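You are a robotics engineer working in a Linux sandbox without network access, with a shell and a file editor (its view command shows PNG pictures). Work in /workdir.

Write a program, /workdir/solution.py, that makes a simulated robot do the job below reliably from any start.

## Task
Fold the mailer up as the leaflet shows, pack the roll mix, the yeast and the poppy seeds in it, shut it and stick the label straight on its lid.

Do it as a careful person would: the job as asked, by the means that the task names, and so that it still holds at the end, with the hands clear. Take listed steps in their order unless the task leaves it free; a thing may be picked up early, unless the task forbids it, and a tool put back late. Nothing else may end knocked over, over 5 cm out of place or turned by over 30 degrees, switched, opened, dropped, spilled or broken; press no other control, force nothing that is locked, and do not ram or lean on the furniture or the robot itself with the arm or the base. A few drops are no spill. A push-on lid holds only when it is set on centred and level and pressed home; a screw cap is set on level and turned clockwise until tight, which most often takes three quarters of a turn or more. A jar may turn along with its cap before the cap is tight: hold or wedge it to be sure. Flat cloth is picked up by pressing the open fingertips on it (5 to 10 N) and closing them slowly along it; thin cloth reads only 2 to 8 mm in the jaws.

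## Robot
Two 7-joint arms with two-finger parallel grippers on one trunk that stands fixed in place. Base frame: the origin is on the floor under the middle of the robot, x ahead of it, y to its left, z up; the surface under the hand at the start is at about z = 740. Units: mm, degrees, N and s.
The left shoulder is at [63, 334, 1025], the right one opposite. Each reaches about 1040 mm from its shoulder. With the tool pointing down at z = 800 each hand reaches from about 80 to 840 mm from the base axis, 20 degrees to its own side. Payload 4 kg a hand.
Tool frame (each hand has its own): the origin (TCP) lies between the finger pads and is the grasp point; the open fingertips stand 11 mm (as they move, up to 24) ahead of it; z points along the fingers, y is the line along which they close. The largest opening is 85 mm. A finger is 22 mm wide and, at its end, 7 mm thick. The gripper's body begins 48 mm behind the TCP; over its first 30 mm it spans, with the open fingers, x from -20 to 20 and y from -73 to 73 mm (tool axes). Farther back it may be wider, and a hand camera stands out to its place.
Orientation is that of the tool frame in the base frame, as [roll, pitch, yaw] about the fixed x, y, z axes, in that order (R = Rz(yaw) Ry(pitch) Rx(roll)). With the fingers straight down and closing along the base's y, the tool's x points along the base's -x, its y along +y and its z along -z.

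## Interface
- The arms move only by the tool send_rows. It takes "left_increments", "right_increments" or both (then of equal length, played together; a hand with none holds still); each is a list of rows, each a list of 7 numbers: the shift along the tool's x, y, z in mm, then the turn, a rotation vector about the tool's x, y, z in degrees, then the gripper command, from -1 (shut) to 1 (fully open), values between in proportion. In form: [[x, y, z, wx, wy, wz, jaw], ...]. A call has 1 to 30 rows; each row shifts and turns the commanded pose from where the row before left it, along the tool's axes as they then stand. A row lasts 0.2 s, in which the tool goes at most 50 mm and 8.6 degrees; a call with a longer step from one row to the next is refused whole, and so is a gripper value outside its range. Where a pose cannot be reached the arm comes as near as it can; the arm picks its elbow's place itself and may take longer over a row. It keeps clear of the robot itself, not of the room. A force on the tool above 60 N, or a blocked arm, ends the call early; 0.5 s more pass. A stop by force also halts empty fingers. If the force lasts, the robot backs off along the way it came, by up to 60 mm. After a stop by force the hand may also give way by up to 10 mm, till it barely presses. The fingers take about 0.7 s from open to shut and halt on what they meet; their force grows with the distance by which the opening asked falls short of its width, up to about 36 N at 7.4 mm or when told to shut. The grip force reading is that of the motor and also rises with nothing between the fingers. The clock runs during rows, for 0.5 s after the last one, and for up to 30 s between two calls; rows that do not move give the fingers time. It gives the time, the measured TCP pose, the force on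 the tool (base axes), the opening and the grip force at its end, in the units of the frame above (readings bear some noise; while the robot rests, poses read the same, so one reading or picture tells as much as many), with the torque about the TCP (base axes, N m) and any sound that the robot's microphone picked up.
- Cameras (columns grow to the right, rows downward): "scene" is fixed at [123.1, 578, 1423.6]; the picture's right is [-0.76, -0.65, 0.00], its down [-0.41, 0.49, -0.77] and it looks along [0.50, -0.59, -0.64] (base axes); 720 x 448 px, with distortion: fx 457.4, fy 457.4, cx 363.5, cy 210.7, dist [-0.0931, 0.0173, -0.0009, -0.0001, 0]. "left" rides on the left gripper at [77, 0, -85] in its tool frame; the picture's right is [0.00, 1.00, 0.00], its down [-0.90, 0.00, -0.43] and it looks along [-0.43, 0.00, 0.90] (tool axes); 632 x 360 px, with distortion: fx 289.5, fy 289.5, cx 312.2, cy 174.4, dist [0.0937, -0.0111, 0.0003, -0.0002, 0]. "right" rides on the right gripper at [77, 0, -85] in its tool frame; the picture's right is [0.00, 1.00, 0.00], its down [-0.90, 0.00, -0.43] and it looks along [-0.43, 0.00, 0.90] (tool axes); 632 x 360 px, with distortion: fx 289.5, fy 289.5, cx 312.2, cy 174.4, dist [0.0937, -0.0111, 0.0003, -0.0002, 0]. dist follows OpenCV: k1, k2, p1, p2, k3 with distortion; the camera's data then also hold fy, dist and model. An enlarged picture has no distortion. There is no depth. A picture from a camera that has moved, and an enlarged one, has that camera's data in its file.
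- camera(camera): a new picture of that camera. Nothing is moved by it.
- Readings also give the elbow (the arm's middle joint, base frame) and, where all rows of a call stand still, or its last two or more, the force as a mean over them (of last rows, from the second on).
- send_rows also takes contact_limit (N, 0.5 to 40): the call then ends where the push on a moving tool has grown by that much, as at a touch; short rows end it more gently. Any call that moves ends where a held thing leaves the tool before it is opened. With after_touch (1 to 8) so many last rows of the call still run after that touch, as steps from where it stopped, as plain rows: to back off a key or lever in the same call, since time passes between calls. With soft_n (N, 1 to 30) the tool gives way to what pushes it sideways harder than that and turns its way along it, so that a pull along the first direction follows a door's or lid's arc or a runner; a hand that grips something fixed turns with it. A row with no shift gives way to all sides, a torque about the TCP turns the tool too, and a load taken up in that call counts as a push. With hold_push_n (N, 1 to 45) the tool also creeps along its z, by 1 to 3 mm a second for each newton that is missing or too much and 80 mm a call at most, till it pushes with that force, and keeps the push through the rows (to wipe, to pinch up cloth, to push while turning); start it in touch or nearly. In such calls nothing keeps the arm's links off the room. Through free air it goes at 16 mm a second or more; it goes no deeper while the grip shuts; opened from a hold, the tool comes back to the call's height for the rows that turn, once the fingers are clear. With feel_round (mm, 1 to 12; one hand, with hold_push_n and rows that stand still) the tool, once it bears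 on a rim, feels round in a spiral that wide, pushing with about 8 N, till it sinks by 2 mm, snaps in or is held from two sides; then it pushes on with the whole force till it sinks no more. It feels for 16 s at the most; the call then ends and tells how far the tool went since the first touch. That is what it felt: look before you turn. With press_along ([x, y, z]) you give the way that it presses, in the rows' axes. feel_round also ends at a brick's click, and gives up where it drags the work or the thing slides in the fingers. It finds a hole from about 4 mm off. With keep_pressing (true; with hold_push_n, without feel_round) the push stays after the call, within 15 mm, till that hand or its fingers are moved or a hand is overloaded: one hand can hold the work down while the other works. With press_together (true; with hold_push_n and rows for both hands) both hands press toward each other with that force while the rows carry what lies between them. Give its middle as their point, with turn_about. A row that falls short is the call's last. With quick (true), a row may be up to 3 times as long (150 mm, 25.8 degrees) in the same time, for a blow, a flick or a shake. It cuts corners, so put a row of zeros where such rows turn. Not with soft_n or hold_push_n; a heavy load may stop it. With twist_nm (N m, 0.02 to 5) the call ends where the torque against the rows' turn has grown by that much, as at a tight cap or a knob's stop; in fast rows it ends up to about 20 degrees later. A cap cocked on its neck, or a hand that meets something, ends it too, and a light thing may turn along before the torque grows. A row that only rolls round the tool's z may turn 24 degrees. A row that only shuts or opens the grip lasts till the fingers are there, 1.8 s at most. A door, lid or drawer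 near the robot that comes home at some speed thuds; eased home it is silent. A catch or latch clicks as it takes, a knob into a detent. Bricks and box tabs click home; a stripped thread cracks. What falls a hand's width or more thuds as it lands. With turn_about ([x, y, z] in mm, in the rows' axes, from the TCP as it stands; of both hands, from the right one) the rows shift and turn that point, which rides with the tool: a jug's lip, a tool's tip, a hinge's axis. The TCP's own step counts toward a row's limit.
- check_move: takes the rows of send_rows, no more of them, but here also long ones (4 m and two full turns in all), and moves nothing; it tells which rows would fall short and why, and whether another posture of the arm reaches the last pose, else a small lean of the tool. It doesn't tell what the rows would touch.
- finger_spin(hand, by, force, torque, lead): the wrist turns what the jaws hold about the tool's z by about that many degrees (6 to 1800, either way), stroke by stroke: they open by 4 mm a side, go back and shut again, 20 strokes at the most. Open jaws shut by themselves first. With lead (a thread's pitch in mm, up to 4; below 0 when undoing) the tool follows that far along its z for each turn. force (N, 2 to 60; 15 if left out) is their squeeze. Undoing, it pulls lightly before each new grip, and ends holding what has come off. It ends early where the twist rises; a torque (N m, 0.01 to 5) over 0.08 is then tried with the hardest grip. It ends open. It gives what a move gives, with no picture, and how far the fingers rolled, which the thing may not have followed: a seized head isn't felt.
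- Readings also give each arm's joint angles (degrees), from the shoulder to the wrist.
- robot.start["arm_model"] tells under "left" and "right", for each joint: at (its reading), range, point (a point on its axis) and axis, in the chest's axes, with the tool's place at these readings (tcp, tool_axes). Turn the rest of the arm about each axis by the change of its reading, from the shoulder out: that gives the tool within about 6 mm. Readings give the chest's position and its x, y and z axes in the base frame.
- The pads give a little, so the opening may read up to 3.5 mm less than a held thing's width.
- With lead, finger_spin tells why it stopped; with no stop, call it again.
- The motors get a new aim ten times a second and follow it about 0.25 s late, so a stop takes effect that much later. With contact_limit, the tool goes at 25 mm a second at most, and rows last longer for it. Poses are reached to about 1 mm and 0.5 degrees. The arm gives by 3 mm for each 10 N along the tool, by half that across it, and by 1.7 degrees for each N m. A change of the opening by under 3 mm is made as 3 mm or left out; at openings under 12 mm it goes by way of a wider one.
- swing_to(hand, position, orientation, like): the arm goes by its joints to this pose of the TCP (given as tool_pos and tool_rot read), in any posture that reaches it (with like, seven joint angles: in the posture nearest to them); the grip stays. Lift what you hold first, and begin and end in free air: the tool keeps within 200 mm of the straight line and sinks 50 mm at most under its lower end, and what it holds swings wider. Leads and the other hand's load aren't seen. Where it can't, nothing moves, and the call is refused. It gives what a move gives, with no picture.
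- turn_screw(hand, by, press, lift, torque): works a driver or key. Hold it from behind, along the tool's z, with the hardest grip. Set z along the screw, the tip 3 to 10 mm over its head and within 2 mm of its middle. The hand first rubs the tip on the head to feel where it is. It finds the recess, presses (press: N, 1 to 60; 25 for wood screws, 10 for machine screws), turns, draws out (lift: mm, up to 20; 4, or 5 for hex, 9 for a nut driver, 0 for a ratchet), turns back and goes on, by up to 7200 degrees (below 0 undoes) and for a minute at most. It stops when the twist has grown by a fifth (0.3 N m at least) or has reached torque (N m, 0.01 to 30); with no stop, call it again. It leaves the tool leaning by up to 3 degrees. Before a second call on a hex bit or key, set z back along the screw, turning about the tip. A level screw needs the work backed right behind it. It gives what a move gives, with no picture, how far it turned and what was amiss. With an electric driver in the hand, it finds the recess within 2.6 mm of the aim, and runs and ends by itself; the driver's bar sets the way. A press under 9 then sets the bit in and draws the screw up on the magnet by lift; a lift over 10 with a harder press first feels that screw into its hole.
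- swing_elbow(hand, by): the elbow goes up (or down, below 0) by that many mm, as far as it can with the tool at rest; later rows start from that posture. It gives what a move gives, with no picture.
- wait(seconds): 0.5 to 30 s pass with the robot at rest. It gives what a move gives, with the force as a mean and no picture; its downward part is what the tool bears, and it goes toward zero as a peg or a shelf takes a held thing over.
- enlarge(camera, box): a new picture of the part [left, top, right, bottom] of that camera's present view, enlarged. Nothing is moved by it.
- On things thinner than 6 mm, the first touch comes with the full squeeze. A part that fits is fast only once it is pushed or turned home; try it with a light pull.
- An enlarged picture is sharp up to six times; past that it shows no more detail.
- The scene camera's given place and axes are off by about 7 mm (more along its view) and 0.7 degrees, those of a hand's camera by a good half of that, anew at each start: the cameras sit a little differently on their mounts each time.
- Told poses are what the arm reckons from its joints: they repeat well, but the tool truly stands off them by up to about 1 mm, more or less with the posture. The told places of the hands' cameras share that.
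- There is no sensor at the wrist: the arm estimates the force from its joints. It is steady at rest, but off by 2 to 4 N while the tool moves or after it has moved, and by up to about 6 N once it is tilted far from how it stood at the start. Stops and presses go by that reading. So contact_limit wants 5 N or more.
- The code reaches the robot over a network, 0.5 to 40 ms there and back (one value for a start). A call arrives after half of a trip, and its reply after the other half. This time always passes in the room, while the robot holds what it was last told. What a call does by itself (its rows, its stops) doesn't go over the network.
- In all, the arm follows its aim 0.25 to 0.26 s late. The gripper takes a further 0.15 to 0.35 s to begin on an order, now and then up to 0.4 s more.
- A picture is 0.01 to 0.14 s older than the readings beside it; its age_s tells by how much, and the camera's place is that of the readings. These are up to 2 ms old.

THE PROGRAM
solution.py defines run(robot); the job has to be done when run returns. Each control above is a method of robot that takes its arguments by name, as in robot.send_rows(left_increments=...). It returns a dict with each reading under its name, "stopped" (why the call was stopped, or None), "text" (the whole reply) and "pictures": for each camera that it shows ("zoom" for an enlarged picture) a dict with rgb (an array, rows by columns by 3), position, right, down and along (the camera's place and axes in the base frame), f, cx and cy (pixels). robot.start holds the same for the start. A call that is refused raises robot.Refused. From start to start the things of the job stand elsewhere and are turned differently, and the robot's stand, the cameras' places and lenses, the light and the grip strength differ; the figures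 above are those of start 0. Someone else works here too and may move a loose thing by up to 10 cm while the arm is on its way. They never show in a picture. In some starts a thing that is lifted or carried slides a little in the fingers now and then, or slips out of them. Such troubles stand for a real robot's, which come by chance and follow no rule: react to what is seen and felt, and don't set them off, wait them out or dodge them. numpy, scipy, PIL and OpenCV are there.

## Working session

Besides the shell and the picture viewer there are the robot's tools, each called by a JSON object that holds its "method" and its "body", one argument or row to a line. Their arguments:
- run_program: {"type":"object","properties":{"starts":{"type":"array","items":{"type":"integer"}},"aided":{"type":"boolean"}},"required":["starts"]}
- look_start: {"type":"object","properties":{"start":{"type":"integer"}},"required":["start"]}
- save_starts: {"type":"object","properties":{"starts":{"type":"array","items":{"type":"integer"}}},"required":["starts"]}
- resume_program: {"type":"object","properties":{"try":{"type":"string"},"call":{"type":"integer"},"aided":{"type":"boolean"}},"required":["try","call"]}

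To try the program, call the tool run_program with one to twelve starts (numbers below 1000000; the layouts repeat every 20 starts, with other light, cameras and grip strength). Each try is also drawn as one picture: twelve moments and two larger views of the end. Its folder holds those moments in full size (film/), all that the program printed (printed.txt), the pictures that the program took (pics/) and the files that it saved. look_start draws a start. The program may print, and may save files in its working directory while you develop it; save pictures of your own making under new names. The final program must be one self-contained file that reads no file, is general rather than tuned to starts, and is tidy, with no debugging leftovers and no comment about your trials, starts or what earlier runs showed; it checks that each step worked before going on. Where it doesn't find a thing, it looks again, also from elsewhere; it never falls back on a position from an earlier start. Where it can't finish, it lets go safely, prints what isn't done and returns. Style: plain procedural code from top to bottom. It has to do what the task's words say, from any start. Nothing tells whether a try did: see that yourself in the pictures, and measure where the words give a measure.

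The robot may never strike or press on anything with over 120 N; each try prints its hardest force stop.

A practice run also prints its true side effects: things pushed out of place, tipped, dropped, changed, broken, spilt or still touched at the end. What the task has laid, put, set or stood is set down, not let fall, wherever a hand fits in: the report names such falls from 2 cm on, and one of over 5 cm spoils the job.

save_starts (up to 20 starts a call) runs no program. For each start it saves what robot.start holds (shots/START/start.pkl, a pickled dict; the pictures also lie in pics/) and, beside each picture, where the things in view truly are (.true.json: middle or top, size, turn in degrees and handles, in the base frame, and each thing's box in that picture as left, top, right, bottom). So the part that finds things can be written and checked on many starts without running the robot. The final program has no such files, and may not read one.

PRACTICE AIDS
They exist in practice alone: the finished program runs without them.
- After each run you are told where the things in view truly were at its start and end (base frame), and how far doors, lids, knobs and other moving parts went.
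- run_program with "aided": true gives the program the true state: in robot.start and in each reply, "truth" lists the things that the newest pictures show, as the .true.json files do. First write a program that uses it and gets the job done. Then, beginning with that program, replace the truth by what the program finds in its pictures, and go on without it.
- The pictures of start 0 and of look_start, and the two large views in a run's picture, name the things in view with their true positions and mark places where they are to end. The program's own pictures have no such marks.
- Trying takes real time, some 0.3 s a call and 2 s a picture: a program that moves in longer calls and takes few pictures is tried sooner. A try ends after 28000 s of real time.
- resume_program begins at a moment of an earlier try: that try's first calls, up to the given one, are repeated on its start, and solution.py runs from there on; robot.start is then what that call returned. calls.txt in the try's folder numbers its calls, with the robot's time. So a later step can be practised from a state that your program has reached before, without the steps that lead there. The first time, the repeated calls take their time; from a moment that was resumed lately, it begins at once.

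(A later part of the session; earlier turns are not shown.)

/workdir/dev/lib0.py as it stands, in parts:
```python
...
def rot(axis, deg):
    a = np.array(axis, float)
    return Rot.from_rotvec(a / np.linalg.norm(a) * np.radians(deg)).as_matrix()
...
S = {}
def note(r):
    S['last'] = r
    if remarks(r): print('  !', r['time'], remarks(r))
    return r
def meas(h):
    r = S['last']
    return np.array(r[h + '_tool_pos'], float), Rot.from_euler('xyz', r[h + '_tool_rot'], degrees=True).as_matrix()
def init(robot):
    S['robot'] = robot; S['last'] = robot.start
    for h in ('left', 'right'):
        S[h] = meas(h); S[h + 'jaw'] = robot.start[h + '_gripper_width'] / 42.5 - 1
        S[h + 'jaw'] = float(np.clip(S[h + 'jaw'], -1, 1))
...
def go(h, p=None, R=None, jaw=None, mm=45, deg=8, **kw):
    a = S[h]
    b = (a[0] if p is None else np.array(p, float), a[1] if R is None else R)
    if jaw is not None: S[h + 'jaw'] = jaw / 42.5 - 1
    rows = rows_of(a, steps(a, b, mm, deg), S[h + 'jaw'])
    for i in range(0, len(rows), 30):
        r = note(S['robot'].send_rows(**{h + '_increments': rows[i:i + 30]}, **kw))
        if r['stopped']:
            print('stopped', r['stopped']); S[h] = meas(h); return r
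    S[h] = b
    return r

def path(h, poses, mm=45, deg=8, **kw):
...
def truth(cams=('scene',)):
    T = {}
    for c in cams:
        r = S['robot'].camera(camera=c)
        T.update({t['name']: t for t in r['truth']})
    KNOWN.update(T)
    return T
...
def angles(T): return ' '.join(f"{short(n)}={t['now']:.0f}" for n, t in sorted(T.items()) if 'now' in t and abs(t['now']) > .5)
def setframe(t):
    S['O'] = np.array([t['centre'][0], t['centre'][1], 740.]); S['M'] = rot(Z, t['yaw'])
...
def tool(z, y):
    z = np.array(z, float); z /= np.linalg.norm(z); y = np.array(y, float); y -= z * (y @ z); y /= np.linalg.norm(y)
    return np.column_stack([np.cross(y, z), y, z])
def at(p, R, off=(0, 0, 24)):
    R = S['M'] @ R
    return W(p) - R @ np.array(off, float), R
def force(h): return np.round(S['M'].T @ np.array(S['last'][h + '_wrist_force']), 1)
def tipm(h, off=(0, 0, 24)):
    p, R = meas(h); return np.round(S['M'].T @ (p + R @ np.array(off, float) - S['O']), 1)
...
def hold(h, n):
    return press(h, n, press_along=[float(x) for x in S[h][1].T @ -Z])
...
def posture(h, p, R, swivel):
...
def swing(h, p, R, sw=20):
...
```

{"method": "run_program", "body": {
  "starts": [13],
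  "aided": true
}}

```text
start 13: the program ran to its end; ended at 38 s after 21 calls; force stops 0; side effects: kit box is still touched; picture: runs/014_start13/film.png
truly, at the start (base frame, mm): mailer middle [517.0, 39.0, 741.0], turned -89.0 degrees; roll mix middle [698.0, 312.0, 756.0], turned -30.0 degrees; mailer inside top [521.0, 39.0, 743.0], turned -89.0 degrees; yeast middle [461.0, 393.0, 750.0], turned -4.0 degrees; poppy seeds middle [612.0, 462.0, 750.0], turned -2.0 degrees; label middle [633.0, -195.0, 815.0], turned -65.0 degrees; mailer right outer wall middle [519.0, -89.0, 741.0], turned to -0.0 degrees (shut 90.0, open 0.0); mailer right wall top middle [520.0, -121.0, 741.0], turned to 0.0 degrees (shut 90.0, open 0.0); mailer right inner wall middle [520.0, -153.0, 741.0], turned to 0.0 degrees (shut 90.0, open 0.0); mailer right back ear middle [606.0, -81.0, 741.0], turned to 0.0 degrees (shut 90.0, open 0.0); label feeder middle [665.0, -180.0, 777.0], turned -65.0 degrees; mailer right front ear middle [432.0, -84.0, 741.0], turned to -0.0 degrees (shut 90.0, open 0.0); mailer back wall middle [605.0, 40.0, 741.0], turned to -0.0 degrees (shut 90.0, open 0.0); mailer right lid wing middle [695.0, -66.0, 741.0], turned to 0.0 degrees (shut 90.0, open 0.0); mailer front wall middle [429.0, 37.0, 741.0], turned to 0.0 degrees (shut 90.0, open 0.0); mailer lid middle [691.0, 42.0, 741.0], turned to -0.0 degrees (shut 90.0, open 0.0)
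truly, at the end (base frame, mm): mailer middle [520.0, 37.0, 741.0], turned -89.0 degrees; roll mix middle [698.0, 312.0, 756.0], turned -30.0 degrees; mailer inside top [524.0, 37.0, 743.0], turned -89.0 degrees; yeast middle [461.0, 393.0, 750.0], turned -4.0 degrees; poppy seeds middle [612.0, 462.0, 750.0], turned -2.0 degrees; label middle [633.0, -195.0, 815.0], turned -65.0 degrees; mailer back wall middle [608.0, 39.0, 741.0], turned to 0.0 degrees (shut 90.0, open 0.0); mailer front wall middle [432.0, 34.0, 742.0], turned to 0.0 degrees (shut 90.0, open 0.0); mailer left back ear middle [603.0, 160.0, 742.0], turned to 0.0 degrees (shut 90.0, open 0.0); mailer left outer wall middle [517.0, 164.0, 742.0], turned to 0.0 degrees (shut 90.0, open 0.0); mailer right front ear middle [436.0, -87.0, 742.0], turned to 0.0 degrees (shut 90.0, open 0.0); mailer left wall top middle [516.0, 196.0, 742.0], turned to -0.0 degrees (shut 90.0, open 0.0); mailer lid middle [694.0, 41.0, 742.0], turned to -0.0 degrees (shut 90.0, open 0.0); mailer right outer wall middle [523.0, -91.0, 742.0], turned to 0.0 degrees (shut 90.0, open 0.0); mailer left lid wing middle [693.0, 149.0, 742.0], turned to 0.0 degrees (shut 90.0, open 0.0); mailer left front ear middle [430.0, 155.0, 742.0], turned to 0.0 degrees (shut 90.0, open 0.0)
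truly, parts that move: mailer right outer wall turns from 90 (shut) to 0 (open) degrees: -0 at the start, -0 to -0 on the way, 0 at the end; mailer right wall top turns from 90 (shut) to 0 (open) degrees: 0 at the start, 0 to 0 on the way, 0 at the end; mailer right inner wall turns from 90 (shut) to 0 (open) degrees: 0 at the start, 0 to 0 on the way, 0 at the end; mailer right back ear turns from 90 (shut) to 0 (open) degrees: 0 at the start, 0 to 0 on the way, 0 at the end; mailer right front ear turns from 90 (shut) to 0 (open) degrees: -0 at the start, -0 to -0 on the way, 0 at the end; mailer back wall turns from 90 (shut) to 0 (open) degrees: -0 at the start, -0 to -0 on the way, 0 at the end; mailer right lid wing turns from 90 (shut) to 0 (open) degrees: 0 at the start, 0 to 0 on the way, 0 at the end; mailer front wall turns from 90 (shut) to 0 (open) degrees: 0 at the start, 0 to 0 on the way, 0 at the end
swing left 8.9 [ 10.  60. -23.  44.  -1.  98. -29.] [ 11.  61. -22.  43.  -2.  98. -28.] [ 0.  -0.  -0.1]
11.4 [-32.3  40.4  10.9] [-8.5 -6.9 21.6]
swing right 26.8 [  35.   27.  -21.  100.   17.   52. -153.] [  36.   27.  -19.  100.   16.   52. -151.] [-0.5  0.3  0.4]
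0 29.0 [  34.6 -116.6    1.3] [-0.6 -3.   3.8]  [519.0, 37.0, 741.0]
0 30.0 [  34.9 -114.     1.4] [-0.  -0.7  0.3]  [519.0, 37.0, 741.0]
10 31.6 [  34.1 -104.5   10.6] [-0.5 -0.7  1.5]  [519.0, 37.0, 742.0]
20 33.1 [ 35.  -96.4  20.1] [-0.3 -1.9 -0.7]  [520.0, 37.0, 741.0]
30 34.7 [ 34.6 -89.7  28.3] [-1.1 -2.6  0.1]  [520.0, 37.0, 741.0]
45 35.6 [ 34.8 -93.8  34.1] [-0.5 -1.9 -0.2]  [520.0, 37.0, 741.0]
60 37.0 [ 35.4 -82.3  40.6] [ 0.8 -1.7 -0.4]  [520.0, 37.0, 741.0]
75 37.8 [ 35.  -71.1  45.2] [ 1.  -0.7  1. ]  [520.0, 37.0, 741.0]
```

```bash
cd /workdir/dev; cat > e1.py <<'EOF'
def run(robot):
    init(robot)
    T = {t['name']: t for t in robot.start['truth']}
    setframe(T['mailer'])
    RL = tool([0.15, -0.4, -1], [1, 0, 0])
    S['rightjaw'] = -1
    o = (0, 0, 11)
    swing('left', *at([-40, 45, 150], RL, o))
    path('left', [at([-40, 45, 20], RL, o)])
    r = hold('left', 30); print(r['time'], tipm('left', o), force('left'))
    setframe(truth()['mailer'])
    RR = tool([0, -0.07, -1], [0, 1, 0]); off = (0, 7, 24)
    U = 35
    swing('right', *at([U, -135, 150], RR, off))
    path('right', [at([U, -128, 10], RR, off), at([U, -124, -2], RR, off), at([U, -112, -2], RR, off)])
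    def rep(a):
        T = truth(); print(a, S['last']['time'], tipm('right', off), force('right'), angles(T), T['mailer']['centre'])
    rep(0)
    def arc(a, r, dz=0):
        c, s = np.cos(np.radians(a)), np.sin(np.radians(a))
        return at([U, -59 - r * c, -1 + r * s + dz], RR, off)
    for a in (3, 6, 10, 20, 30, 45, 60):
        r = path('right', [arc(a, 52 - a / 12)], mm=2); rep(a)
    for a in (75, 90, 105, 120, 135, 150):
        path('right', [arc(b, 48) for b in range(30, a + 1, 15)] if a > 75 else [arc(a, 48)], mm=15); rep(a)
        if a == 75 and truth()['mailer front wall']['now'] < 20: return
        path('right', [arc(b, 48) for b in range(a, 14, -15)], mm=15); rep('back')
    robot.wait(seconds=30); rep('30s')
EOF
cat lib0.py e1.py > ../solution.py
```

```text
(no output)
```

{"method": "run_program", "body": {
  "starts": [13],
  "aided": true
}}

```text
start 13: the program ran to its end; ended at 31 s after 24 calls; force stops 0; side effects: kit box is still touched; picture: runs/015_start13/film.png
truly, at the start (base frame, mm): mailer middle [517.0, 39.0, 741.0], turned -89.0 degrees; roll mix middle [698.0, 312.0, 756.0], turned -30.0 degrees; mailer inside top [521.0, 39.0, 743.0], turned -89.0 degrees; yeast middle [461.0, 393.0, 750.0], turned -4.0 degrees; poppy seeds middle [612.0, 462.0, 750.0], turned -2.0 degrees; label middle [633.0, -195.0, 815.0], turned -65.0 degrees; mailer right outer wall middle [519.0, -89.0, 741.0], turned to -0.0 degrees (shut 90.0, open 0.0); mailer right wall top middle [520.0, -121.0, 741.0], turned to 0.0 degrees (shut 90.0, open 0.0); mailer right inner wall middle [520.0, -153.0, 741.0], turned to 0.0 degrees (shut 90.0, open 0.0); mailer right back ear middle [606.0, -81.0, 741.0], turned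 to 0.0 degrees (shut 90.0, open 0.0); label feeder middle [665.0, -180.0, 777.0], turned -65.0 degrees; mailer right front ear middle [432.0, -84.0, 741.0], turned to -0.0 degrees (shut 90.0, open 0.0); mailer back wall middle [605.0, 40.0, 741.0], turned to -0.0 degrees (shut 90.0, open 0.0); mailer right lid wing middle [695.0, -66.0, 741.0], turned to 0.0 degrees (shut 90.0, open 0.0); mailer front wall middle [429.0, 37.0, 741.0], turned to 0.0 degrees (shut 90.0, open 0.0); mailer lid middle [691.0, 42.0, 741.0], turned to -0.0 degrees (shut 90.0, open 0.0)
truly, at the end (base frame, mm): mailer middle [522.0, 35.0, 742.0], turned -88.0 degrees; roll mix middle [698.0, 312.0, 756.0], turned -30.0 degrees; mailer inside top [526.0, 35.0, 743.0], turned -88.0 degrees; yeast middle [461.0, 393.0, 750.0], turned -4.0 degrees; poppy seeds middle [612.0, 462.0, 750.0], turned -2.0 degrees; label middle [633.0, -195.0, 815.0], turned -65.0 degrees; mailer back wall middle [610.0, 38.0, 741.0], turned to 0.0 degrees (shut 90.0, open 0.0); mailer front wall middle [434.0, 32.0, 742.0], turned to 1.1 degrees (shut 90.0, open 0.0); mailer left back ear middle [604.0, 159.0, 742.0], turned to 0.0 degrees (shut 90.0, open 0.0); mailer left outer wall middle [517.0, 162.0, 742.0], turned to 0.0 degrees (shut 90.0, open 0.0); mailer right front ear middle [440.0, -89.0, 742.0], turned to 0.0 degrees (shut 90.0, open 0.0); mailer left wall top middle [516.0, 195.0, 742.0], turned to -0.0 degrees (shut 90.0, open 0.0); mailer lid middle [696.0, 42.0, 742.0], turned to -0.0 degrees (shut 90.0, open 0.0); mailer left lid wing middle [693.0, 150.0, 742.0], turned to 0.0 degrees (shut 90.0, open 0.0); mailer right outer wall middle [527.0, -92.0, 742.0], turned to 0.0 degrees (shut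 90.0, open 0.0); mailer left inner wall middle [514.0, 227.0, 742.0], turned to -0.0 degrees (shut 90.0, open 0.0)
truly, parts that move: mailer right outer wall turns from 90 (shut) to 0 (open) degrees: -0 at the start, -0 to -0 on the way, 0 at the end; mailer right wall top turns from 90 (shut) to 0 (open) degrees: 0 at the start, 0 to 0 on the way, 0 at the end; mailer right inner wall turns from 90 (shut) to 0 (open) degrees: 0 at the start, 0 to 0 on the way, 0 at the end; mailer right back ear turns from 90 (shut) to 0 (open) degrees: 0 at the start, 0 to 0 on the way, 0 at the end; mailer right front ear turns from 90 (shut) to 0 (open) degrees: -0 at the start, -0 to -0 on the way, 0 at the end; mailer back wall turns from 90 (shut) to 0 (open) degrees: -0 at the start, -0 to -0 on the way, 0 at the end; mailer right lid wing turns from 90 (shut) to 0 (open) degrees: 0 at the start, 0 to 0 on the way, 0 at the end; mailer front wall turns from 90 (shut) to 0 (open) degrees: 0 at the start, 0 to 1.1 on the way, 1.1 at the end
swing left 8.9 [ 10.  57. -23.  49.   3.  93. -29.] [ 10.  58. -23.  48.   2.  93. -28.] [-0.1 -0.2 -0.3]
11.4 [-42.1  46.3   8.8] [-7.3 -6.3 21. ]
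swing right 17.7 [ 22.  33. -35.  92.  17.  63.  30.] [ 22.  34. -34.  92.  17.  62.  30.] [-0.3 -0.2  0.4]
0 19.9 [  34.1 -115.1   -0.1] [-0.2 -4.   5. ]  [519.0, 37.0, 742.0]
3 20.9 [  36.  -112.7    0.6] [ 0.8 -1.8 -2.3] FW=1 [521.0, 36.0, 742.0]
6 21.9 [  34.8 -110.5    4.2] [-0.1  2.  -3.1] FW=1 [522.0, 35.0, 742.0]
10 22.8 [  35.2 -109.5    8. ] [ 0.6  1.4 -2.5] FW=1 [522.0, 35.0, 742.0]
20 24.4 [  35.  -106.5   16.6] [-0.4  0.2 -2.5] FW=1 [522.0, 35.0, 742.0]
30 25.9 [  35.3 -102.6   24.5] [ 0.4 -0.3 -2.5] FW=1 [522.0, 35.0, 742.0]
45 27.9 [ 34.8 -93.2  33.4] [ 0.9 -0.9 -1.1] FW=1 [522.0, 35.0, 742.0]
60 29.9 [ 34.9 -83.   39.4] [ 1.4 -0.3 -0.7] FW=1 [522.0, 35.0, 742.0]
75 30.6 [ 35.5 -72.1  45.9] [-0.1 -1.   0.1] FW=1 [522.0, 35.0, 742.0]
```

```bash
cd /workdir/dev; python3 - <<'EOF'
s=open('lib0.py').read()
s=s.replace("""        r = note(S['robot'].send_rows(**{h + '_increments': rows[i:i + 30]}, **kw))
        if r['stopped']:
            print('stopped', r['stopped']); S[h] = meas(h); return r
    S[h] = seq[-1]""","""        o = 'left' if h == 'right' else 'right'
        if S.get('both'): kw[o + '_increments'] = [[0, 0, 0, 0, 0, 0, S[o + 'jaw']]] * len(rows[i:i + 30])
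        r = note(S['robot'].send_rows(**{h + '_increments': rows[i:i + 30]}, **kw))
        if r['stopped']:
            S[h] = meas(h); return r
    S[h] = seq[-1]""")
open('lib0.py','w').write(s)
e=open('e1.py').read()
e=e.replace("""    r = hold('left', 30); print(r['time'], tipm('left', o), force('left'))
    setframe(truth()['mailer'])
""","")
e=e.replace("""    path('right', [at([U, -128, 10]""","""    S['both'] = True
    d = S['M'].T @ (np.array([60, 330, 0]) - S['left'][0]); d[2] = 0; d /= np.linalg.norm(d)
    for z, k in ((8, 0), (4, 0), (1, 0), (1, 2), (1, 4), (-2, 5)):
        path('left', [at(np.array([-40, 45, z]) + k * d, RL, o)]); print(z, k, tipm('left', o), force('left'), S['last']['left_gripper_width'], truth()['mailer']['centre'])
    setframe(truth()['mailer'])
    path('right', [at([U, -128, 10]""").replace("force('right'), angles","force('right'), force('left'), angles")
open('e1.py','w').write(e)
EOF
cat lib0.py e1.py > ../solution.py
```

```text
(no output)
```

{"method": "run_program", "body": {
  "starts": [13],
  "aided": true
}}

```text
start 13: the program ran to its end; ended at 34 s after 35 calls; force stops 0; side effects: kit box is still touched; picture: runs/016_start13/film.png
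truly, at the start (base frame, mm): mailer middle [517.0, 39.0, 741.0], turned -89.0 degrees; roll mix middle [698.0, 312.0, 756.0], turned -30.0 degrees; mailer inside top [521.0, 39.0, 743.0], turned -89.0 degrees; yeast middle [461.0, 393.0, 750.0], turned -4.0 degrees; poppy seeds middle [612.0, 462.0, 750.0], turned -2.0 degrees; label middle [633.0, -195.0, 815.0], turned -65.0 degrees; mailer right outer wall middle [519.0, -89.0, 741.0], turned to -0.0 degrees (shut 90.0, open 0.0); mailer right wall top middle [520.0, -121.0, 741.0], turned to 0.0 degrees (shut 90.0, open 0.0); mailer right inner wall middle [520.0, -153.0, 741.0], turned to 0.0 degrees (shut 90.0, open 0.0); mailer right back ear middle [606.0, -81.0, 741.0], turned to 0.0 degrees (shut 90.0, open 0.0); label feeder middle [665.0, -180.0, 777.0], turned -65.0 degrees; mailer right front ear middle [432.0, -84.0, 741.0], turned to -0.0 degrees (shut 90.0, open 0.0); mailer back wall middle [605.0, 40.0, 741.0], turned to -0.0 degrees (shut 90.0, open 0.0); mailer right lid wing middle [695.0, -66.0, 741.0], turned to 0.0 degrees (shut 90.0, open 0.0); mailer front wall middle [429.0, 37.0, 741.0], turned to 0.0 degrees (shut 90.0, open 0.0); mailer lid middle [691.0, 42.0, 741.0], turned to -0.0 degrees (shut 90.0, open 0.0)
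truly, at the end (base frame, mm): mailer middle [525.0, 34.0, 742.0], turned -86.0 degrees; roll mix middle [698.0, 312.0, 756.0], turned -30.0 degrees; mailer inside top [529.0, 35.0, 743.0], turned -86.0 degrees; yeast middle [461.0, 393.0, 750.0], turned -4.0 degrees; poppy seeds middle [612.0, 462.0, 750.0], turned -2.0 degrees; label middle [633.0, -195.0, 815.0], turned -65.0 degrees; mailer back wall middle [613.0, 41.0, 742.0], turned to 0.0 degrees (shut 90.0, open 0.0); mailer front wall middle [437.0, 28.0, 742.0], turned to -0.0 degrees (shut 90.0, open 0.0); mailer left back ear middle [602.0, 161.0, 742.0], turned to 0.4 degrees (shut 90.0, open 0.0); mailer left outer wall middle [515.0, 161.0, 742.0], turned to 0.4 degrees (shut 90.0, open 0.0); mailer right front ear middle [447.0, -93.0, 742.0], turned to 0.1 degrees (shut 90.0, open 0.0); mailer left wall top middle [513.0, 194.0, 742.0], turned to -0.0 degrees (shut 90.0, open 0.0); mailer lid middle [699.0, 47.0, 742.0], turned to -0.0 degrees (shut 90.0, open 0.0); mailer left lid wing middle [692.0, 155.0, 742.0], turned to 0.9 degrees (shut 90.0, open 0.0); mailer right outer wall middle [534.0, -93.0, 742.0], turned to 0.2 degrees (shut 90.0, open 0.0); mailer left inner wall middle [511.0, 225.0, 742.0], turned to -0.0 degrees (shut 90.0, open 0.0)
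truly, parts that move: mailer right outer wall turns from 90 (shut) to 0 (open) degrees: -0 at the start, -0 to 0.2 on the way, 0.2 at the end; mailer right wall top turns from 90 (shut) to 0 (open) degrees: 0 at the start, 0 to 0 on the way, 0 at the end; mailer right inner wall turns from 90 (shut) to 0 (open) degrees: 0 at the start, 0 to 0 on the way, 0 at the end; mailer right back ear turns from 90 (shut) to 0 (open) degrees: 0 at the start, 0 to 0 on the way, 0 at the end; mailer right front ear turns from 90 (shut) to 0 (open) degrees: -0 at the start, -0 to 0.1 on the way, 0.1 at the end; mailer back wall turns from 90 (shut) to 0 (open) degrees: -0 at the start, -0 to 6.4 on the way, 0 at the end; mailer right lid wing turns from 90 (shut) to 0 (open) degrees: 0 at the start, 0 to 0 on the way, 0 at the end; mailer front wall turns from 90 (shut) to 0 (open) degrees: 0 at the start, 0 to 9.1 on the way, -0 at the end
swing left 8.9 [ 10.  57. -23.  49.   3.  93. -29.] [ 10.  58. -23.  48.   2.  93. -28.] [-0.1 -0.2 -0.3]
swing right 16.4 [ 22.  33. -35.  92.  17.  63.  30.] [ 23.  34. -34.  92.  17.  62.  30.] [-0.  -0.1 -0.3]
8 0 [-40.3  45.5  11.9] [-1.8 -2.4  7. ] 85.7 [517.0, 39.0, 742.0]
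4 0 [-41.5  45.9  10.2] [-4.1 -3.6 10.6] 86.4 [518.0, 38.0, 741.0]
1 0 [-41.9  46.2   9.4] [-4.9 -3.3 14.9] 86.7 [518.0, 38.0, 742.0]
1 2 [-42.7  45.9   9.1] [-4.   0.1 12.9] 86.4 [518.0, 38.0, 742.0]
1 4 [-43.4  45.8   8.9] [-3.2  3.9 11.9] 86.4 [518.0, 38.0, 742.0]
-2 5 [-44.6  45.6   8.2] [-4.1  2.2 15.3] 86.0 [518.0, 37.0, 742.0]
0 23.5 [  33.9 -115.7   -0.1] [-0.1 -8.1  7. ] [-4.4  2.4 14.8]  [518.0, 37.0, 742.0]
3 24.5 [  36.  -113.9   -0.1] [ 0.7 -4.1 -0.5] [-4.9  2.5 14.7]  [520.0, 37.0, 742.0]
6 25.5 [  36.2 -113.4    2.3] [ 1.7 -3.7 -1.8] [-4.6  2.5 14.5] FW=2 [520.0, 36.0, 742.0]
10 26.4 [  36.2 -113.2    5.2] [ 1.8 -4.9 -2.2] [-4.9  2.7 14.5] BW=1 FW=2 [520.0, 36.0, 743.0]
20 28.0 [  37.  -111.1   13.3] [ 2.6 -6.3 -2. ] [-4.9  2.9 14.4] BW=3 FW=3 LOW=1 [521.0, 36.0, 745.0]
30 29.6 [  38.2 -108.4   21.2] [  5.5 -10.4  -1.9] [-4.8  3.6 14.5] BW=5 FW=5 LOW=1 [523.0, 35.0, 747.0]
45 31.6 [  40.1 -103.7   29.3] [  6.9 -15.7   0.5] [-4.7  5.  14. ] BW=6 FW=9 LOW=1 [525.0, 34.0, 748.0]
60 33.5 [ 34.6 -83.3  39.7] [-1.  -0.8 -1.7] [-4.1  4.5 12.6] LFE=1 LLW=1 [525.0, 34.0, 742.0]
75 34.3 [ 34.9 -71.9  45.5] [-1.6 -1.  -1.2] [-4.2  4.1 12.9] LLW=1 [525.0, 34.0, 742.0]
```

```bash
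cd /workdir/dev; cat > e1.py <<'EOF'
def run(robot):
    init(robot)
    T = {t['name']: t for t in robot.start['truth']}
    setframe(T['mailer'])
    RL = tool([0.25, -0.2, -1], [0.2, 0.25, 0])
    RL = RL @ rot(Z, 180) if (RL[:, 0] @ [-1, 1, 0]) < 0 else RL
    S['rightjaw'] = S['leftjaw'] = -1
    o = (0, 0, 24); H = np.array([-35, 5, 0])
    swing('left', *at(H + [0, 0, 150], RL, o))
    path('left', [at(H + [0, 0, 12], RL, o)])
    RR = tool([0, -0.03, -1], [0, -1, 0]); off = (0, -7, 24)
    U = -30
    swing('right', *at([U, -165, 100], RR, off))
    S['both'] = True
    d = S['M'].T @ (np.array([60, 330, 0]) - S['left'][0]); d[2] = 0; d /= np.linalg.norm(d)
    for z, k in ((4, 0), (0, 1), (-4, 2), (-7, 3)):
        path('left', [at(H + [0, 0, z] + k * d, RL, o)]); print(z, k, tipm('left', o), force('left'))
    setframe(truth()['mailer'])
    path('right', [at([U, -128, 10], RR, off), at([U, -124, -2], RR, off), at([U, -112, -2], RR, off)])
    def rep(a):
        T = truth(); print(a, tipm('right', off), force('right'), force('left'), angles(T), T['mailer']['centre'])
    rep(0)
    def arc(a, r, dz=0):
        c, s = np.cos(np.radians(a)), np.sin(np.radians(a))
        return at([U, -59 - r * c, -1 + r * s + dz], RR, off)
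    for a in (5, 10, 20, 30, 45, 60, 70):
        r = path('right', [arc(a, 52.5)], mm=2); rep(a)
    U = 50
    for a in (75, 90, 105, 120, 135):
        path('right', [arc(b, 48) for b in range(30, a + 1, 15)] if a > 75 else [arc(a, 48)], mm=15); rep(a)
        if a == 75 and truth()['mailer front wall']['now'] < 20: return
        path('right', [arc(b, 48) for b in range(a, 29, -15)], mm=15); rep('back')
    robot.wait(seconds=30); rep('30s')
EOF
cat lib0.py e1.py > ../solution.py
```

```text
(no output)
```

{"method": "run_program", "body": {
  "starts": [13],
  "aided": true
}}

```text
start 13: the program ran to its end; ended at 46 s after 27 calls; force stops 0; side effects: kit box is still touched; picture: runs/017_start13/film.png
truly, at the start (base frame, mm): mailer middle [517.0, 39.0, 741.0], turned -89.0 degrees; roll mix middle [698.0, 312.0, 756.0], turned -30.0 degrees; mailer inside top [521.0, 39.0, 743.0], turned -89.0 degrees; yeast middle [461.0, 393.0, 750.0], turned -4.0 degrees; poppy seeds middle [612.0, 462.0, 750.0], turned -2.0 degrees; label middle [633.0, -195.0, 815.0], turned -65.0 degrees; mailer right outer wall middle [519.0, -89.0, 741.0], turned to -0.0 degrees (shut 90.0, open 0.0); mailer right wall top middle [520.0, -121.0, 741.0], turned to 0.0 degrees (shut 90.0, open 0.0); mailer right inner wall middle [520.0, -153.0, 741.0], turned to 0.0 degrees (shut 90.0, open 0.0); mailer right back ear middle [606.0, -81.0, 741.0], turned to 0.0 degrees (shut 90.0, open 0.0); label feeder middle [665.0, -180.0, 777.0], turned -65.0 degrees; mailer right front ear middle [432.0, -84.0, 741.0], turned to -0.0 degrees (shut 90.0, open 0.0); mailer back wall middle [605.0, 40.0, 741.0], turned to -0.0 degrees (shut 90.0, open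 0.0); mailer right lid wing middle [695.0, -66.0, 741.0], turned to 0.0 degrees (shut 90.0, open 0.0); mailer front wall middle [429.0, 37.0, 741.0], turned to 0.0 degrees (shut 90.0, open 0.0); mailer lid middle [691.0, 42.0, 741.0], turned to -0.0 degrees (shut 90.0, open 0.0)
truly, at the end (base frame, mm): mailer middle [518.0, 38.0, 741.0], turned -89.0 degrees; roll mix middle [698.0, 312.0, 756.0], turned -30.0 degrees; mailer inside top [522.0, 39.0, 743.0], turned -89.0 degrees; yeast middle [461.0, 393.0, 750.0], turned -4.0 degrees; poppy seeds middle [612.0, 462.0, 750.0], turned -2.0 degrees; label middle [633.0, -195.0, 815.0], turned -65.0 degrees; mailer front wall middle [430.0, 37.0, 742.0], turned to 0.1 degrees (shut 90.0, open 0.0); mailer left outer wall middle [515.0, 166.0, 742.0], turned to 0.0 degrees (shut 90.0, open 0.0); mailer back wall middle [606.0, 40.0, 741.0], turned to 0.0 degrees (shut 90.0, open 0.0); mailer right front ear middle [434.0, -84.0, 742.0], turned to -0.0 degrees (shut 90.0, open 0.0); mailer left back ear middle [602.0, 161.0, 742.0], turned to 0.0 degrees (shut 90.0, open 0.0); mailer left wall top middle [514.0, 198.0, 742.0], turned to -0.0 degrees (shut 90.0, open 0.0); mailer left front ear middle [429.0, 158.0, 742.0], turned to 0.0 degrees (shut 90.0, open 0.0); mailer right outer wall middle [521.0, -89.0, 742.0], turned to 0.0 degrees (shut 90.0, open 0.0); mailer left inner wall middle [514.0, 230.0, 742.0], turned to -0.0 degrees (shut 90.0, open 0.0); mailer right wall top middle [522.0, -121.0, 742.0], turned to -0.0 degrees (shut 90.0, open 0.0)
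truly, parts that move: mailer right outer wall turns from 90 (shut) to 0 (open) degrees: -0 at the start, -0 to -0 on the way, 0 at the end; mailer right wall top turns from 90 (shut) to 0 (open) degrees: 0 at the start, 0 to 0 on the way, -0 at the end; mailer right inner wall turns from 90 (shut) to 0 (open) degrees: 0 at the start, 0 to 0 on the way, 0 at the end; mailer right back ear turns from 90 (shut) to 0 (open) degrees: 0 at the start, 0 to 0 on the way, 0 at the end; mailer right front ear turns from 90 (shut) to 0 (open) degrees: -0 at the start, -0 to -0 on the way, -0 at the end; mailer back wall turns from 90 (shut) to 0 (open) degrees: -0 at the start, -0 to -0 on the way, 0 at the end; mailer right lid wing turns from 90 (shut) to 0 (open) degrees: 0 at the start, 0 to 0 on the way, 0 at the end; mailer front wall turns from 90 (shut) to 0 (open) degrees: 0 at the start, 0 to 5.4 on the way, 0.1 at the end
swing left 11.4 [  3.  43. -29.  76.   2.  69. -79.] [  4.  43. -27.  76.   0.  69. -78.] [ 0.2 -0.1  0.3]
swing right 28.1 [  43.   37.  -16.   92.   10.   54. -151.] [  44.   37.  -14.   92.    9.   54. -150.] [-0.1 -0.3  0.2]
4 0 [-35.1   5.5   6.5] [-1.2 -0.3  5.8]
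0 1 [-35.1   5.5   6.3] [-1.5 -1.7 13.1]
-4 2 [-35.1   5.5   6.2] [-1.8 -1.5 17.7]
-7 3 [-35.1   5.5   6.1] [-1.2 -2.2 22.6]
0 [ -31.7 -115.7    0.1] [-0.  -7.8  4.3] [-1.3 -2.  22.5]  [517.0, 39.0, 741.0]
5 [ -31.7 -115.6    2.5] [-2.2 -5.9 -2.4] [-1.3 -2.  22.8] FW=2 [517.0, 39.0, 741.0]
10 [ -30.9 -114.6    5.8] [-1.4 -6.5 -2.9] [-1.6 -0.8 22.6] FW=5 [518.0, 39.0, 741.0]
20 [ -30.2 -108.1   17.5] [-0.1 -0.5 -1. ] [-1.4 -0.7 22.3]  [518.0, 38.0, 741.0]
30 [ -30.1 -104.6   25.5] [ 0.5 -0.5 -1.8] [-1.6 -0.5 22.3]  [518.0, 38.0, 741.0]
45 [-30.3 -96.7  36.5] [-0.  -1.3 -1.6] [-1.5 -0.6 22.2]  [518.0, 38.0, 741.0]
60 [-29.8 -85.9  45.1] [ 1.   0.3 -1.2] [-1.5 -0.5 22.3]  [518.0, 38.0, 741.0]
70 [-29.7 -78.1  48.9] [ 1.7 -0.2 -1.8] [-1.5 -0.6 22.1]  [518.0, 38.0, 741.0]
75 [ 49.8 -73.5  45.5] [ 0.1 -0.3  1.3] [-1.6 -0.6 22.3]  [518.0, 38.0, 741.0]
```

```bash
cd /workdir/dev; python3 - <<'EOF'
e=open('e1.py').read()
a=e.index("    path('right', [at([U, -128, 10]")
e=e[:a].replace("((4, 0), (0, 1), (-4, 2), (-7, 3))","((4, 0), (-11, 5))")+'''
    def rep(a):
        T = truth(); print(a, tipm('right', off), force('right'), force('left'), angles(T), T['mailer']['centre']); return T
    def arc(a, r, lean=0):
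        c, s = np.cos(np.radians(a)), np.sin(np.radians(a))
        return at([U, -59 - r * c, -1 + r * s], rot(X, lean) @ RR, off)
    for pre, mm, lean in ((5, 10, 0), (7, 10, 0), (7, 10, 0.7), (9, 20, 0.7)):
        setframe(truth()['mailer'])
        path('right', [at([U, -128, 40], RR, off), at([U, -128, 10], RR, off), at([U, -122, -2], RR, off), at([U, -116 + pre, -2], RR, off)]); rep('pre')
        path('right', [arc(a, 57 - pre, a * lean) for a in (10, 20, 30, 40)], mm=mm)
        if rep('up')['mailer front wall']['now'] > 20: break
    else: return
    path('right', [arc(a, 48, 40 * lean) for a in (50, 60)]); rep(60)
    U = 50
    for a in (75, 90, 105, 120, 135):
        path('right', [arc(b, 46, 10) for b in range(30, a + 1, 15)] if a > 75 else [arc(a, 46, 10)], mm=15); rep(a)
        path('right', [arc(b, 46, 10) for b in range(a, 29, -15)], mm=15); rep('back')
    robot.wait(seconds=30); rep('30s')
'''
open('e1.py','w').write(e)
EOF
cat lib0.py e1.py > ../solution.py
```

```text
(no output)
```

{"method": "run_program", "body": {
  "starts": [13],
  "aided": true
}}

```text
start 13: the program ran to its end; ended at 93 s after 50 calls; force stops 0; side effects: kit box is still touched; picture: runs/018_start13/film.png
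truly, at the start (base frame, mm): mailer middle [517.0, 39.0, 741.0], turned -89.0 degrees; roll mix middle [698.0, 312.0, 756.0], turned -30.0 degrees; mailer inside top [521.0, 39.0, 743.0], turned -89.0 degrees; yeast middle [461.0, 393.0, 750.0], turned -4.0 degrees; poppy seeds middle [612.0, 462.0, 750.0], turned -2.0 degrees; label middle [633.0, -195.0, 815.0], turned -65.0 degrees; mailer right outer wall middle [519.0, -89.0, 741.0], turned to -0.0 degrees (shut 90.0, open 0.0); mailer right wall top middle [520.0, -121.0, 741.0], turned to 0.0 degrees (shut 90.0, open 0.0); mailer right inner wall middle [520.0, -153.0, 741.0], turned to 0.0 degrees (shut 90.0, open 0.0); mailer right back ear middle [606.0, -81.0, 741.0], turned to 0.0 degrees (shut 90.0, open 0.0); label feeder middle [665.0, -180.0, 777.0], turned -65.0 degrees; mailer right front ear middle [432.0, -84.0, 741.0], turned to -0.0 degrees (shut 90.0, open 0.0); mailer back wall middle [605.0, 40.0, 741.0], turned to -0.0 degrees (shut 90.0, open 0.0); mailer right lid wing middle [695.0, -66.0, 741.0], turned to 0.0 degrees (shut 90.0, open 0.0); mailer front wall middle [429.0, 37.0, 741.0], turned to 0.0 degrees (shut 90.0, open 0.0); mailer lid middle [691.0, 42.0, 741.0], turned to -0.0 degrees (shut 90.0, open 0.0)
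truly, at the end (base frame, mm): mailer middle [522.0, 23.0, 741.0], turned -84.0 degrees; roll mix middle [698.0, 312.0, 756.0], turned -30.0 degrees; mailer inside top [526.0, 24.0, 743.0], turned -84.0 degrees; yeast middle [461.0, 393.0, 750.0], turned -4.0 degrees; poppy seeds middle [612.0, 462.0, 750.0], turned -2.0 degrees; label middle [634.0, -195.0, 815.0], turned -65.0 degrees; mailer front wall middle [453.0, 16.0, 768.0], turned to 67.5 degrees (shut 90.0, open 0.0); mailer left outer wall middle [510.0, 150.0, 742.0], turned to 0.0 degrees (shut 90.0, open 0.0); mailer back wall middle [610.0, 32.0, 741.0], turned to 0.0 degrees (shut 90.0, open 0.0); mailer right front ear middle [465.0, -104.0, 767.0], turned to -0.0 degrees (shut 90.0, open 0.0); mailer left front ear middle [441.0, 137.0, 767.0], turned to -0.0 degrees (shut 90.0, open 0.0); mailer left back ear middle [597.0, 152.0, 742.0], turned to 0.1 degrees (shut 90.0, open 0.0); mailer left wall top middle [507.0, 182.0, 742.0], turned to -0.0 degrees (shut 90.0, open 0.0); mailer left inner wall middle [504.0, 214.0, 742.0], turned to -0.0 degrees (shut 90.0, open 0.0); mailer right outer wall middle [535.0, -104.0, 742.0], turned to 0.0 degrees (shut 90.0, open 0.0); mailer lid middle [696.0, 40.0, 742.0], turned to 0.0 degrees (shut 90.0, open 0.0)
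truly, parts that move: mailer right outer wall turns from 90 (shut) to 0 (open) degrees: -0 at the start, -0 to 0.1 on the way, 0 at the end; mailer right wall top turns from 90 (shut) to 0 (open) degrees: 0 at the start, 0 to 0.2 on the way, 0.2 at the end; mailer right inner wall turns from 90 (shut) to 0 (open) degrees: 0 at the start, 0 to 0 on the way, 0 at the end; mailer right back ear turns from 90 (shut) to 0 (open) degrees: 0 at the start, 0 to 0 on the way, 0 at the end; mailer right front ear turns from 90 (shut) to 0 (open) degrees: -0 at the start, -0 to -0 on the way, -0 at the end; mailer back wall turns from 90 (shut) to 0 (open) degrees: -0 at the start, -0 to -0 on the way, 0 at the end; mailer right lid wing turns from 90 (shut) to 0 (open) degrees: 0 at the start, 0 to 0 on the way, 0 at the end; mailer front wall turns from 90 (shut) to 0 (open) degrees: 0 at the start, 0 to 133.9 on the way, 67.5 at the end
swing left 11.4 [  3.  43. -29.  76.   2.  69. -79.] [  4.  43. -27.  76.   0.  69. -78.] [ 0.2 -0.1  0.3]
swing right 28.1 [  43.   37.  -16.   92.   10.   54. -151.] [  44.   37.  -14.   92.    9.   54. -150.] [-0.1 -0.3  0.2]
4 0 [-35.1   5.5   6.5] [-1.2 -0.3  5.8]
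-11 5 [-35.1   5.5   6.1] [-1.2  0.4 28.4]
pre [ -30.8 -115.8    0.1] [ 0.1 -9.   7.8] [-0.9  0.4 28.7]  [517.0, 39.0, 741.0]
up [-30.5 -98.9  32.6] [ 0.2 -0.5 -0.9] [-1.1  0.1 28.8]  [517.0, 39.0, 741.0]
pre [ -31.2 -115.3    0. ] [ -0.9 -11.    6.7] [-1.   0.2 28.6]  [517.0, 39.0, 741.0]
up [-29.6 -97.5  30.6] [ 2.5 -0.   1.2] [-0.5  0.1 29.1] FW=2 [519.0, 38.0, 741.0]
pre [ -31.2 -115.9   -0.2] [  1.7 -10.2   5.3] [-0.5  0.4 28.6] FW=2 [519.0, 38.0, 741.0]
up [-29.7 -97.8  31.1] [ 0.8 -0.8 -0.4] [-0.5  2.6 28.6] FW=2 [523.0, 38.0, 741.0]
pre [ -31.3 -115.2   -0.2] [  0.4 -12.5   7.7] [-0.3  3.2 27.2] FW=2 [523.0, 38.0, 741.0]
up [ -30.2 -103.6   28.3] [  4.  -11.9   1.7] [ 0.4  4.5 26.4] FW=29 [527.0, 38.0, 741.0]
60 [-30.9 -88.   42.8] [ 4.1 -9.1  4.7] [ 0.4  4.6 26.2] FW=53 [527.0, 38.0, 741.0]
75 [ 24.3 -78.   50.6] [-30.   -9.3   7.7] [11.6 -2.7 25.2] FW=72 [521.0, 22.0, 741.0]
back [  26.5 -104.6   31.7] [-27.6 -12.4  12.2] [11.8 -2.8 25.3] FW=40 [521.0, 22.0, 741.0]
90 [ 24.8 -65.5  53.7] [-27.6  -9.5   7.3] [12.2 -3.3 25.3] FW=85 [521.0, 21.0, 741.0]
back [  44.3 -109.1   26.2] [ -6.4 -17.4  13. ] [10.9 -3.  25.6] FW=30 [521.0, 22.0, 741.0]
105 [ 43.6 -45.3  51.3] [-6.3 -1.  11. ] [10.8 -3.2 25.7] FW=107 [521.0, 22.0, 741.0]
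back [  48.1 -110.1   27.2] [  1.2 -19.7  17.3] [ 9.5 -1.7 25.9] FW=33 [522.0, 22.0, 741.0]
120 [ 45.5 -33.3  45.6] [-3.3  2.4 11.4] [ 9.3 -2.3 26.9] FW=121 [522.0, 22.0, 741.0]
back [ 50.2 -99.5  22.3] [0.1 1.6 0.3] [ 9.1 -2.1 26.8] FW=60 [522.0, 22.0, 741.0]
135 [ 48.5 -28.4  32.4] [-0.4 -5.1  1.6] [ 9.2 -2.2 26.7] FW=134 [522.0, 23.0, 741.0]
back [ 49.9 -98.7  21.8] [0.3 1.5 2.7] [ 9.  -2.3 26.6] FW=68 [522.0, 23.0, 741.0]
30s [ 49.9 -98.7  21.8] [0.3 1.5 2.7] [ 9.  -2.3 26.6] FW=68 [522.0, 23.0, 741.0]
```

```bash
cd /workdir
tail -3 runs/018_start13/calls.txt; cd dev; cat > e1.py <<'EOF'
def run(robot):
    init(robot)
    S['rightjaw'] = S['leftjaw'] = -1
    setframe(truth()['mailer'])
    go('left', S['left'][0] + [0, 0, 40]); S['left'] = meas('left')
    RL = S['M'].T @ S['left'][1]
    o = (0, 0, 24); H = np.array([-60, 35, 0])
    d = S['M'].T @ (np.array([60, 330, 0]) - S['left'][0]); d[2] = 0; d /= np.linalg.norm(d)
    path('left', [at(H + [0, 0, 20], RL, o), at(H + [0, 0, 4], RL, o), at(H + [0, 0, -11] + 5 * d, RL, o)])
    S['both'] = True
    setframe(truth()['mailer'])
    RR = tool([0, -0.03, -1], [0, -1, 0]); off = (0, 0, 24)
    U = 65
    def rep(a):
        T = truth(); print(a, tipm('right', off), force('right'), force('left'), angles(T), T['mailer']['centre']); return T
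    def arc(a, r, lean=10):
        c, s = np.cos(np.radians(a)), np.sin(np.radians(a))
        return at([U, -59 - r * c - 8 * s, 1.5 + r * s - (7 if a > 90 else 0) * c], rot(X, lean) @ RR, off)
    for a, w in ((135, 0), (135, 20), (150, 0), (165, 0), (175, 0), (180, 0)):
        path('right', [arc(b, 44) for b in list(range(45, a, 15)) + [a]], mm=15)
        if w: path('right', [arc(a, 44)] * 90)
        rep(a)
        path('right', [arc(b, 44) for b in range(a, 40, -15)], mm=15); rep('back')
    robot.wait(seconds=30); rep('30s')
EOF
cat lib0.py e1.py > ../solution.py
```

```text
48 62.3 s camera
49 92.8 s wait
50 92.8 s camera
```

{"method": "resume_program", "body": {
  "try": "018_start13",
  "call": 48,
  "aided": true
}}

```text
start 13: the program ran to its end; ended at 142 s after 33 calls; force stops 0; side effects: kit box is still touched; picture: runs/019_start13/film.png
truly, at the start (base frame, mm): mailer middle [517.0, 39.0, 741.0], turned -89.0 degrees; roll mix middle [698.0, 312.0, 756.0], turned -30.0 degrees; mailer inside top [521.0, 39.0, 743.0], turned -89.0 degrees; yeast middle [461.0, 393.0, 750.0], turned -4.0 degrees; poppy seeds middle [612.0, 462.0, 750.0], turned -2.0 degrees; label middle [633.0, -195.0, 815.0], turned -65.0 degrees; mailer right outer wall middle [519.0, -89.0, 741.0], turned to -0.0 degrees (shut 90.0, open 0.0); mailer right wall top middle [520.0, -121.0, 741.0], turned to 0.0 degrees (shut 90.0, open 0.0); mailer right inner wall middle [520.0, -153.0, 741.0], turned to 0.0 degrees (shut 90.0, open 0.0); mailer right back ear middle [606.0, -81.0, 741.0], turned to 0.0 degrees (shut 90.0, open 0.0); label feeder middle [665.0, -180.0, 777.0], turned -65.0 degrees; mailer right front ear middle [432.0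, -84.0, 741.0], turned to -0.0 degrees (shut 90.0, open 0.0); mailer back wall middle [605.0, 40.0, 741.0], turned to -0.0 degrees (shut 90.0, open 0.0); mailer right lid wing middle [695.0, -66.0, 741.0], turned to 0.0 degrees (shut 90.0, open 0.0); mailer front wall middle [429.0, 37.0, 741.0], turned to 0.0 degrees (shut 90.0, open 0.0); mailer lid middle [691.0, 42.0, 741.0], turned to -0.0 degrees (shut 90.0, open 0.0)
truly, at the end (base frame, mm): mailer middle [522.0, 28.0, 741.0], turned -84.0 degrees; roll mix middle [698.0, 312.0, 756.0], turned -30.0 degrees; mailer inside top [526.0, 28.0, 743.0], turned -84.0 degrees; yeast middle [461.0, 393.0, 750.0], turned -4.0 degrees; poppy seeds middle [612.0, 462.0, 750.0], turned -2.0 degrees; label middle [634.0, -195.0, 815.0], turned -65.0 degrees; mailer right front ear middle [458.0, -95.0, 769.0], turned to -36.4 degrees (shut 90.0, open 0.0); mailer left back ear middle [596.0, 157.0, 742.0], turned to 0.1 degrees (shut 90.0, open 0.0); mailer front wall middle [462.0, 22.0, 770.0], turned to 88.5 degrees (shut 90.0, open 0.0); mailer left outer wall middle [509.0, 154.0, 742.0], turned to 0.0 degrees (shut 90.0, open 0.0); mailer back wall middle [610.0, 36.0, 741.0], turned to 0.0 degrees (shut 90.0, open 0.0); mailer left wall top middle [506.0, 187.0, 742.0], turned to -0.0 degrees (shut 90.0, open 0.0); mailer left front ear middle [436.0, 135.0, 769.0], turned to -36.4 degrees (shut 90.0, open 0.0); mailer right outer wall middle [534.0, -99.0, 742.0], turned to 0.0 degrees (shut 90.0, open 0.0); mailer left inner wall middle [503.0, 218.0, 742.0], turned to -0.0 degrees (shut 90.0, open 0.0); mailer left lid wing middle [686.0, 153.0, 742.0], turned to 0.0 degrees (shut 90.0, open 0.0)
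truly, parts that move: mailer right outer wall turns from 90 (shut) to 0 (open) degrees: -0 at the start, -0 to 0.1 on the way, 0 at the end; mailer right wall top turns from 90 (shut) to 0 (open) degrees: 0 at the start, 0 to 0.2 on the way, 0.2 at the end; mailer right inner wall turns from 90 (shut) to 0 (open) degrees: 0 at the start, 0 to 0 on the way, 0 at the end; mailer right back ear turns from 90 (shut) to 0 (open) degrees: 0 at the start, 0 to 0.1 on the way, 0.1 at the end; mailer right front ear turns from 90 (shut) to 0 (open) degrees: -0 at the start, -76.3 to -0 on the way, -36.4 at the end; mailer back wall turns from 90 (shut) to 0 (open) degrees: -0 at the start, -0 to -0 on the way, 0 at the end; mailer right lid wing turns from 90 (shut) to 0 (open) degrees: 0 at the start, 0 to 0 on the way, 0 at the end; mailer front wall turns from 90 (shut) to 0 (open) degrees: 0 at the start, 0 to 160.8 on the way, 88.5 at the end
135 [ 64.5 -34.9  37.6] [-1.5 -5.3  0.2] [-1.1 -4.1 27.3] FW=130 [521.0, 27.0, 741.0]
back [ 65.1 -95.9  32.9] [-0.1  0.4  1.5] [-1.3 -4.3 27.4] FW=70 [521.0, 27.0, 741.0]
135 [ 64.9 -34.4  38.1] [-0.4 -2.9  1. ] [-1.2 -3.8 27.1] FW=130 [522.0, 27.0, 741.0]
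back [ 64.9 -96.   33.5] [-0.3  1.8  1.3] [-0.8 -3.7 27.3] FW=75 [522.0, 27.0, 741.0]
150 [ 64.7 -28.4  32. ] [  0.2 -10.4   6.1] [-1.  -3.5 26.9] FW=140 LFE=-8 RFE=-8 [522.0, 27.0, 741.0]
back [ 65.  -95.3  33.2] [-0.8 -0.6  0.5] [-1.2 -3.8 27.5] FW=78 LFE=-1 RFE=-1 [522.0, 27.0, 741.0]
165 [ 64.7 -24.9  27.7] [  3.8 -14.5  17.1] [-0.6 -3.2 26.4] FW=146 LFE=-21 RFE=-21 [522.0, 27.0, 741.0]
back [ 64.8 -96.5  33.1] [0.3 1.2 1.1] [-1.1 -3.6 27.1] FW=81 LFE=-11 RFE=-11 [522.0, 27.0, 741.0]
175 [ 64.7 -22.2  23.7] [  3.4 -17.   23. ] [-0.8 -3.  26.3] FW=152 LFE=-42 RFE=-42 [522.0, 28.0, 741.0]
back [ 64.9 -90.5  38.2] [0.1 0.8 1.9] [-1.  -3.7 27. ] FW=85 LFE=-32 RFE=-32 [522.0, 28.0, 741.0]
180 [ 64.6 -18.9  17.1] [  5.1 -13.2  17.9] [-0.8 -2.9 26.1] FW=161 LFE=-76 RFE=-76 [522.0, 28.0, 741.0]
back [ 64.5 -96.2  33.2] [0.9 1.2 0.4] [-0.9 -3.6 26.9] FW=88 LFE=-36 RFE=-36 [522.0, 28.0, 741.0]
30s [ 64.5 -96.2  33.2] [0.9 1.2 0.4] [-0.9 -3.6 26.9] FW=88 LFE=-36 RFE=-36 [522.0, 28.0, 741.0]
```

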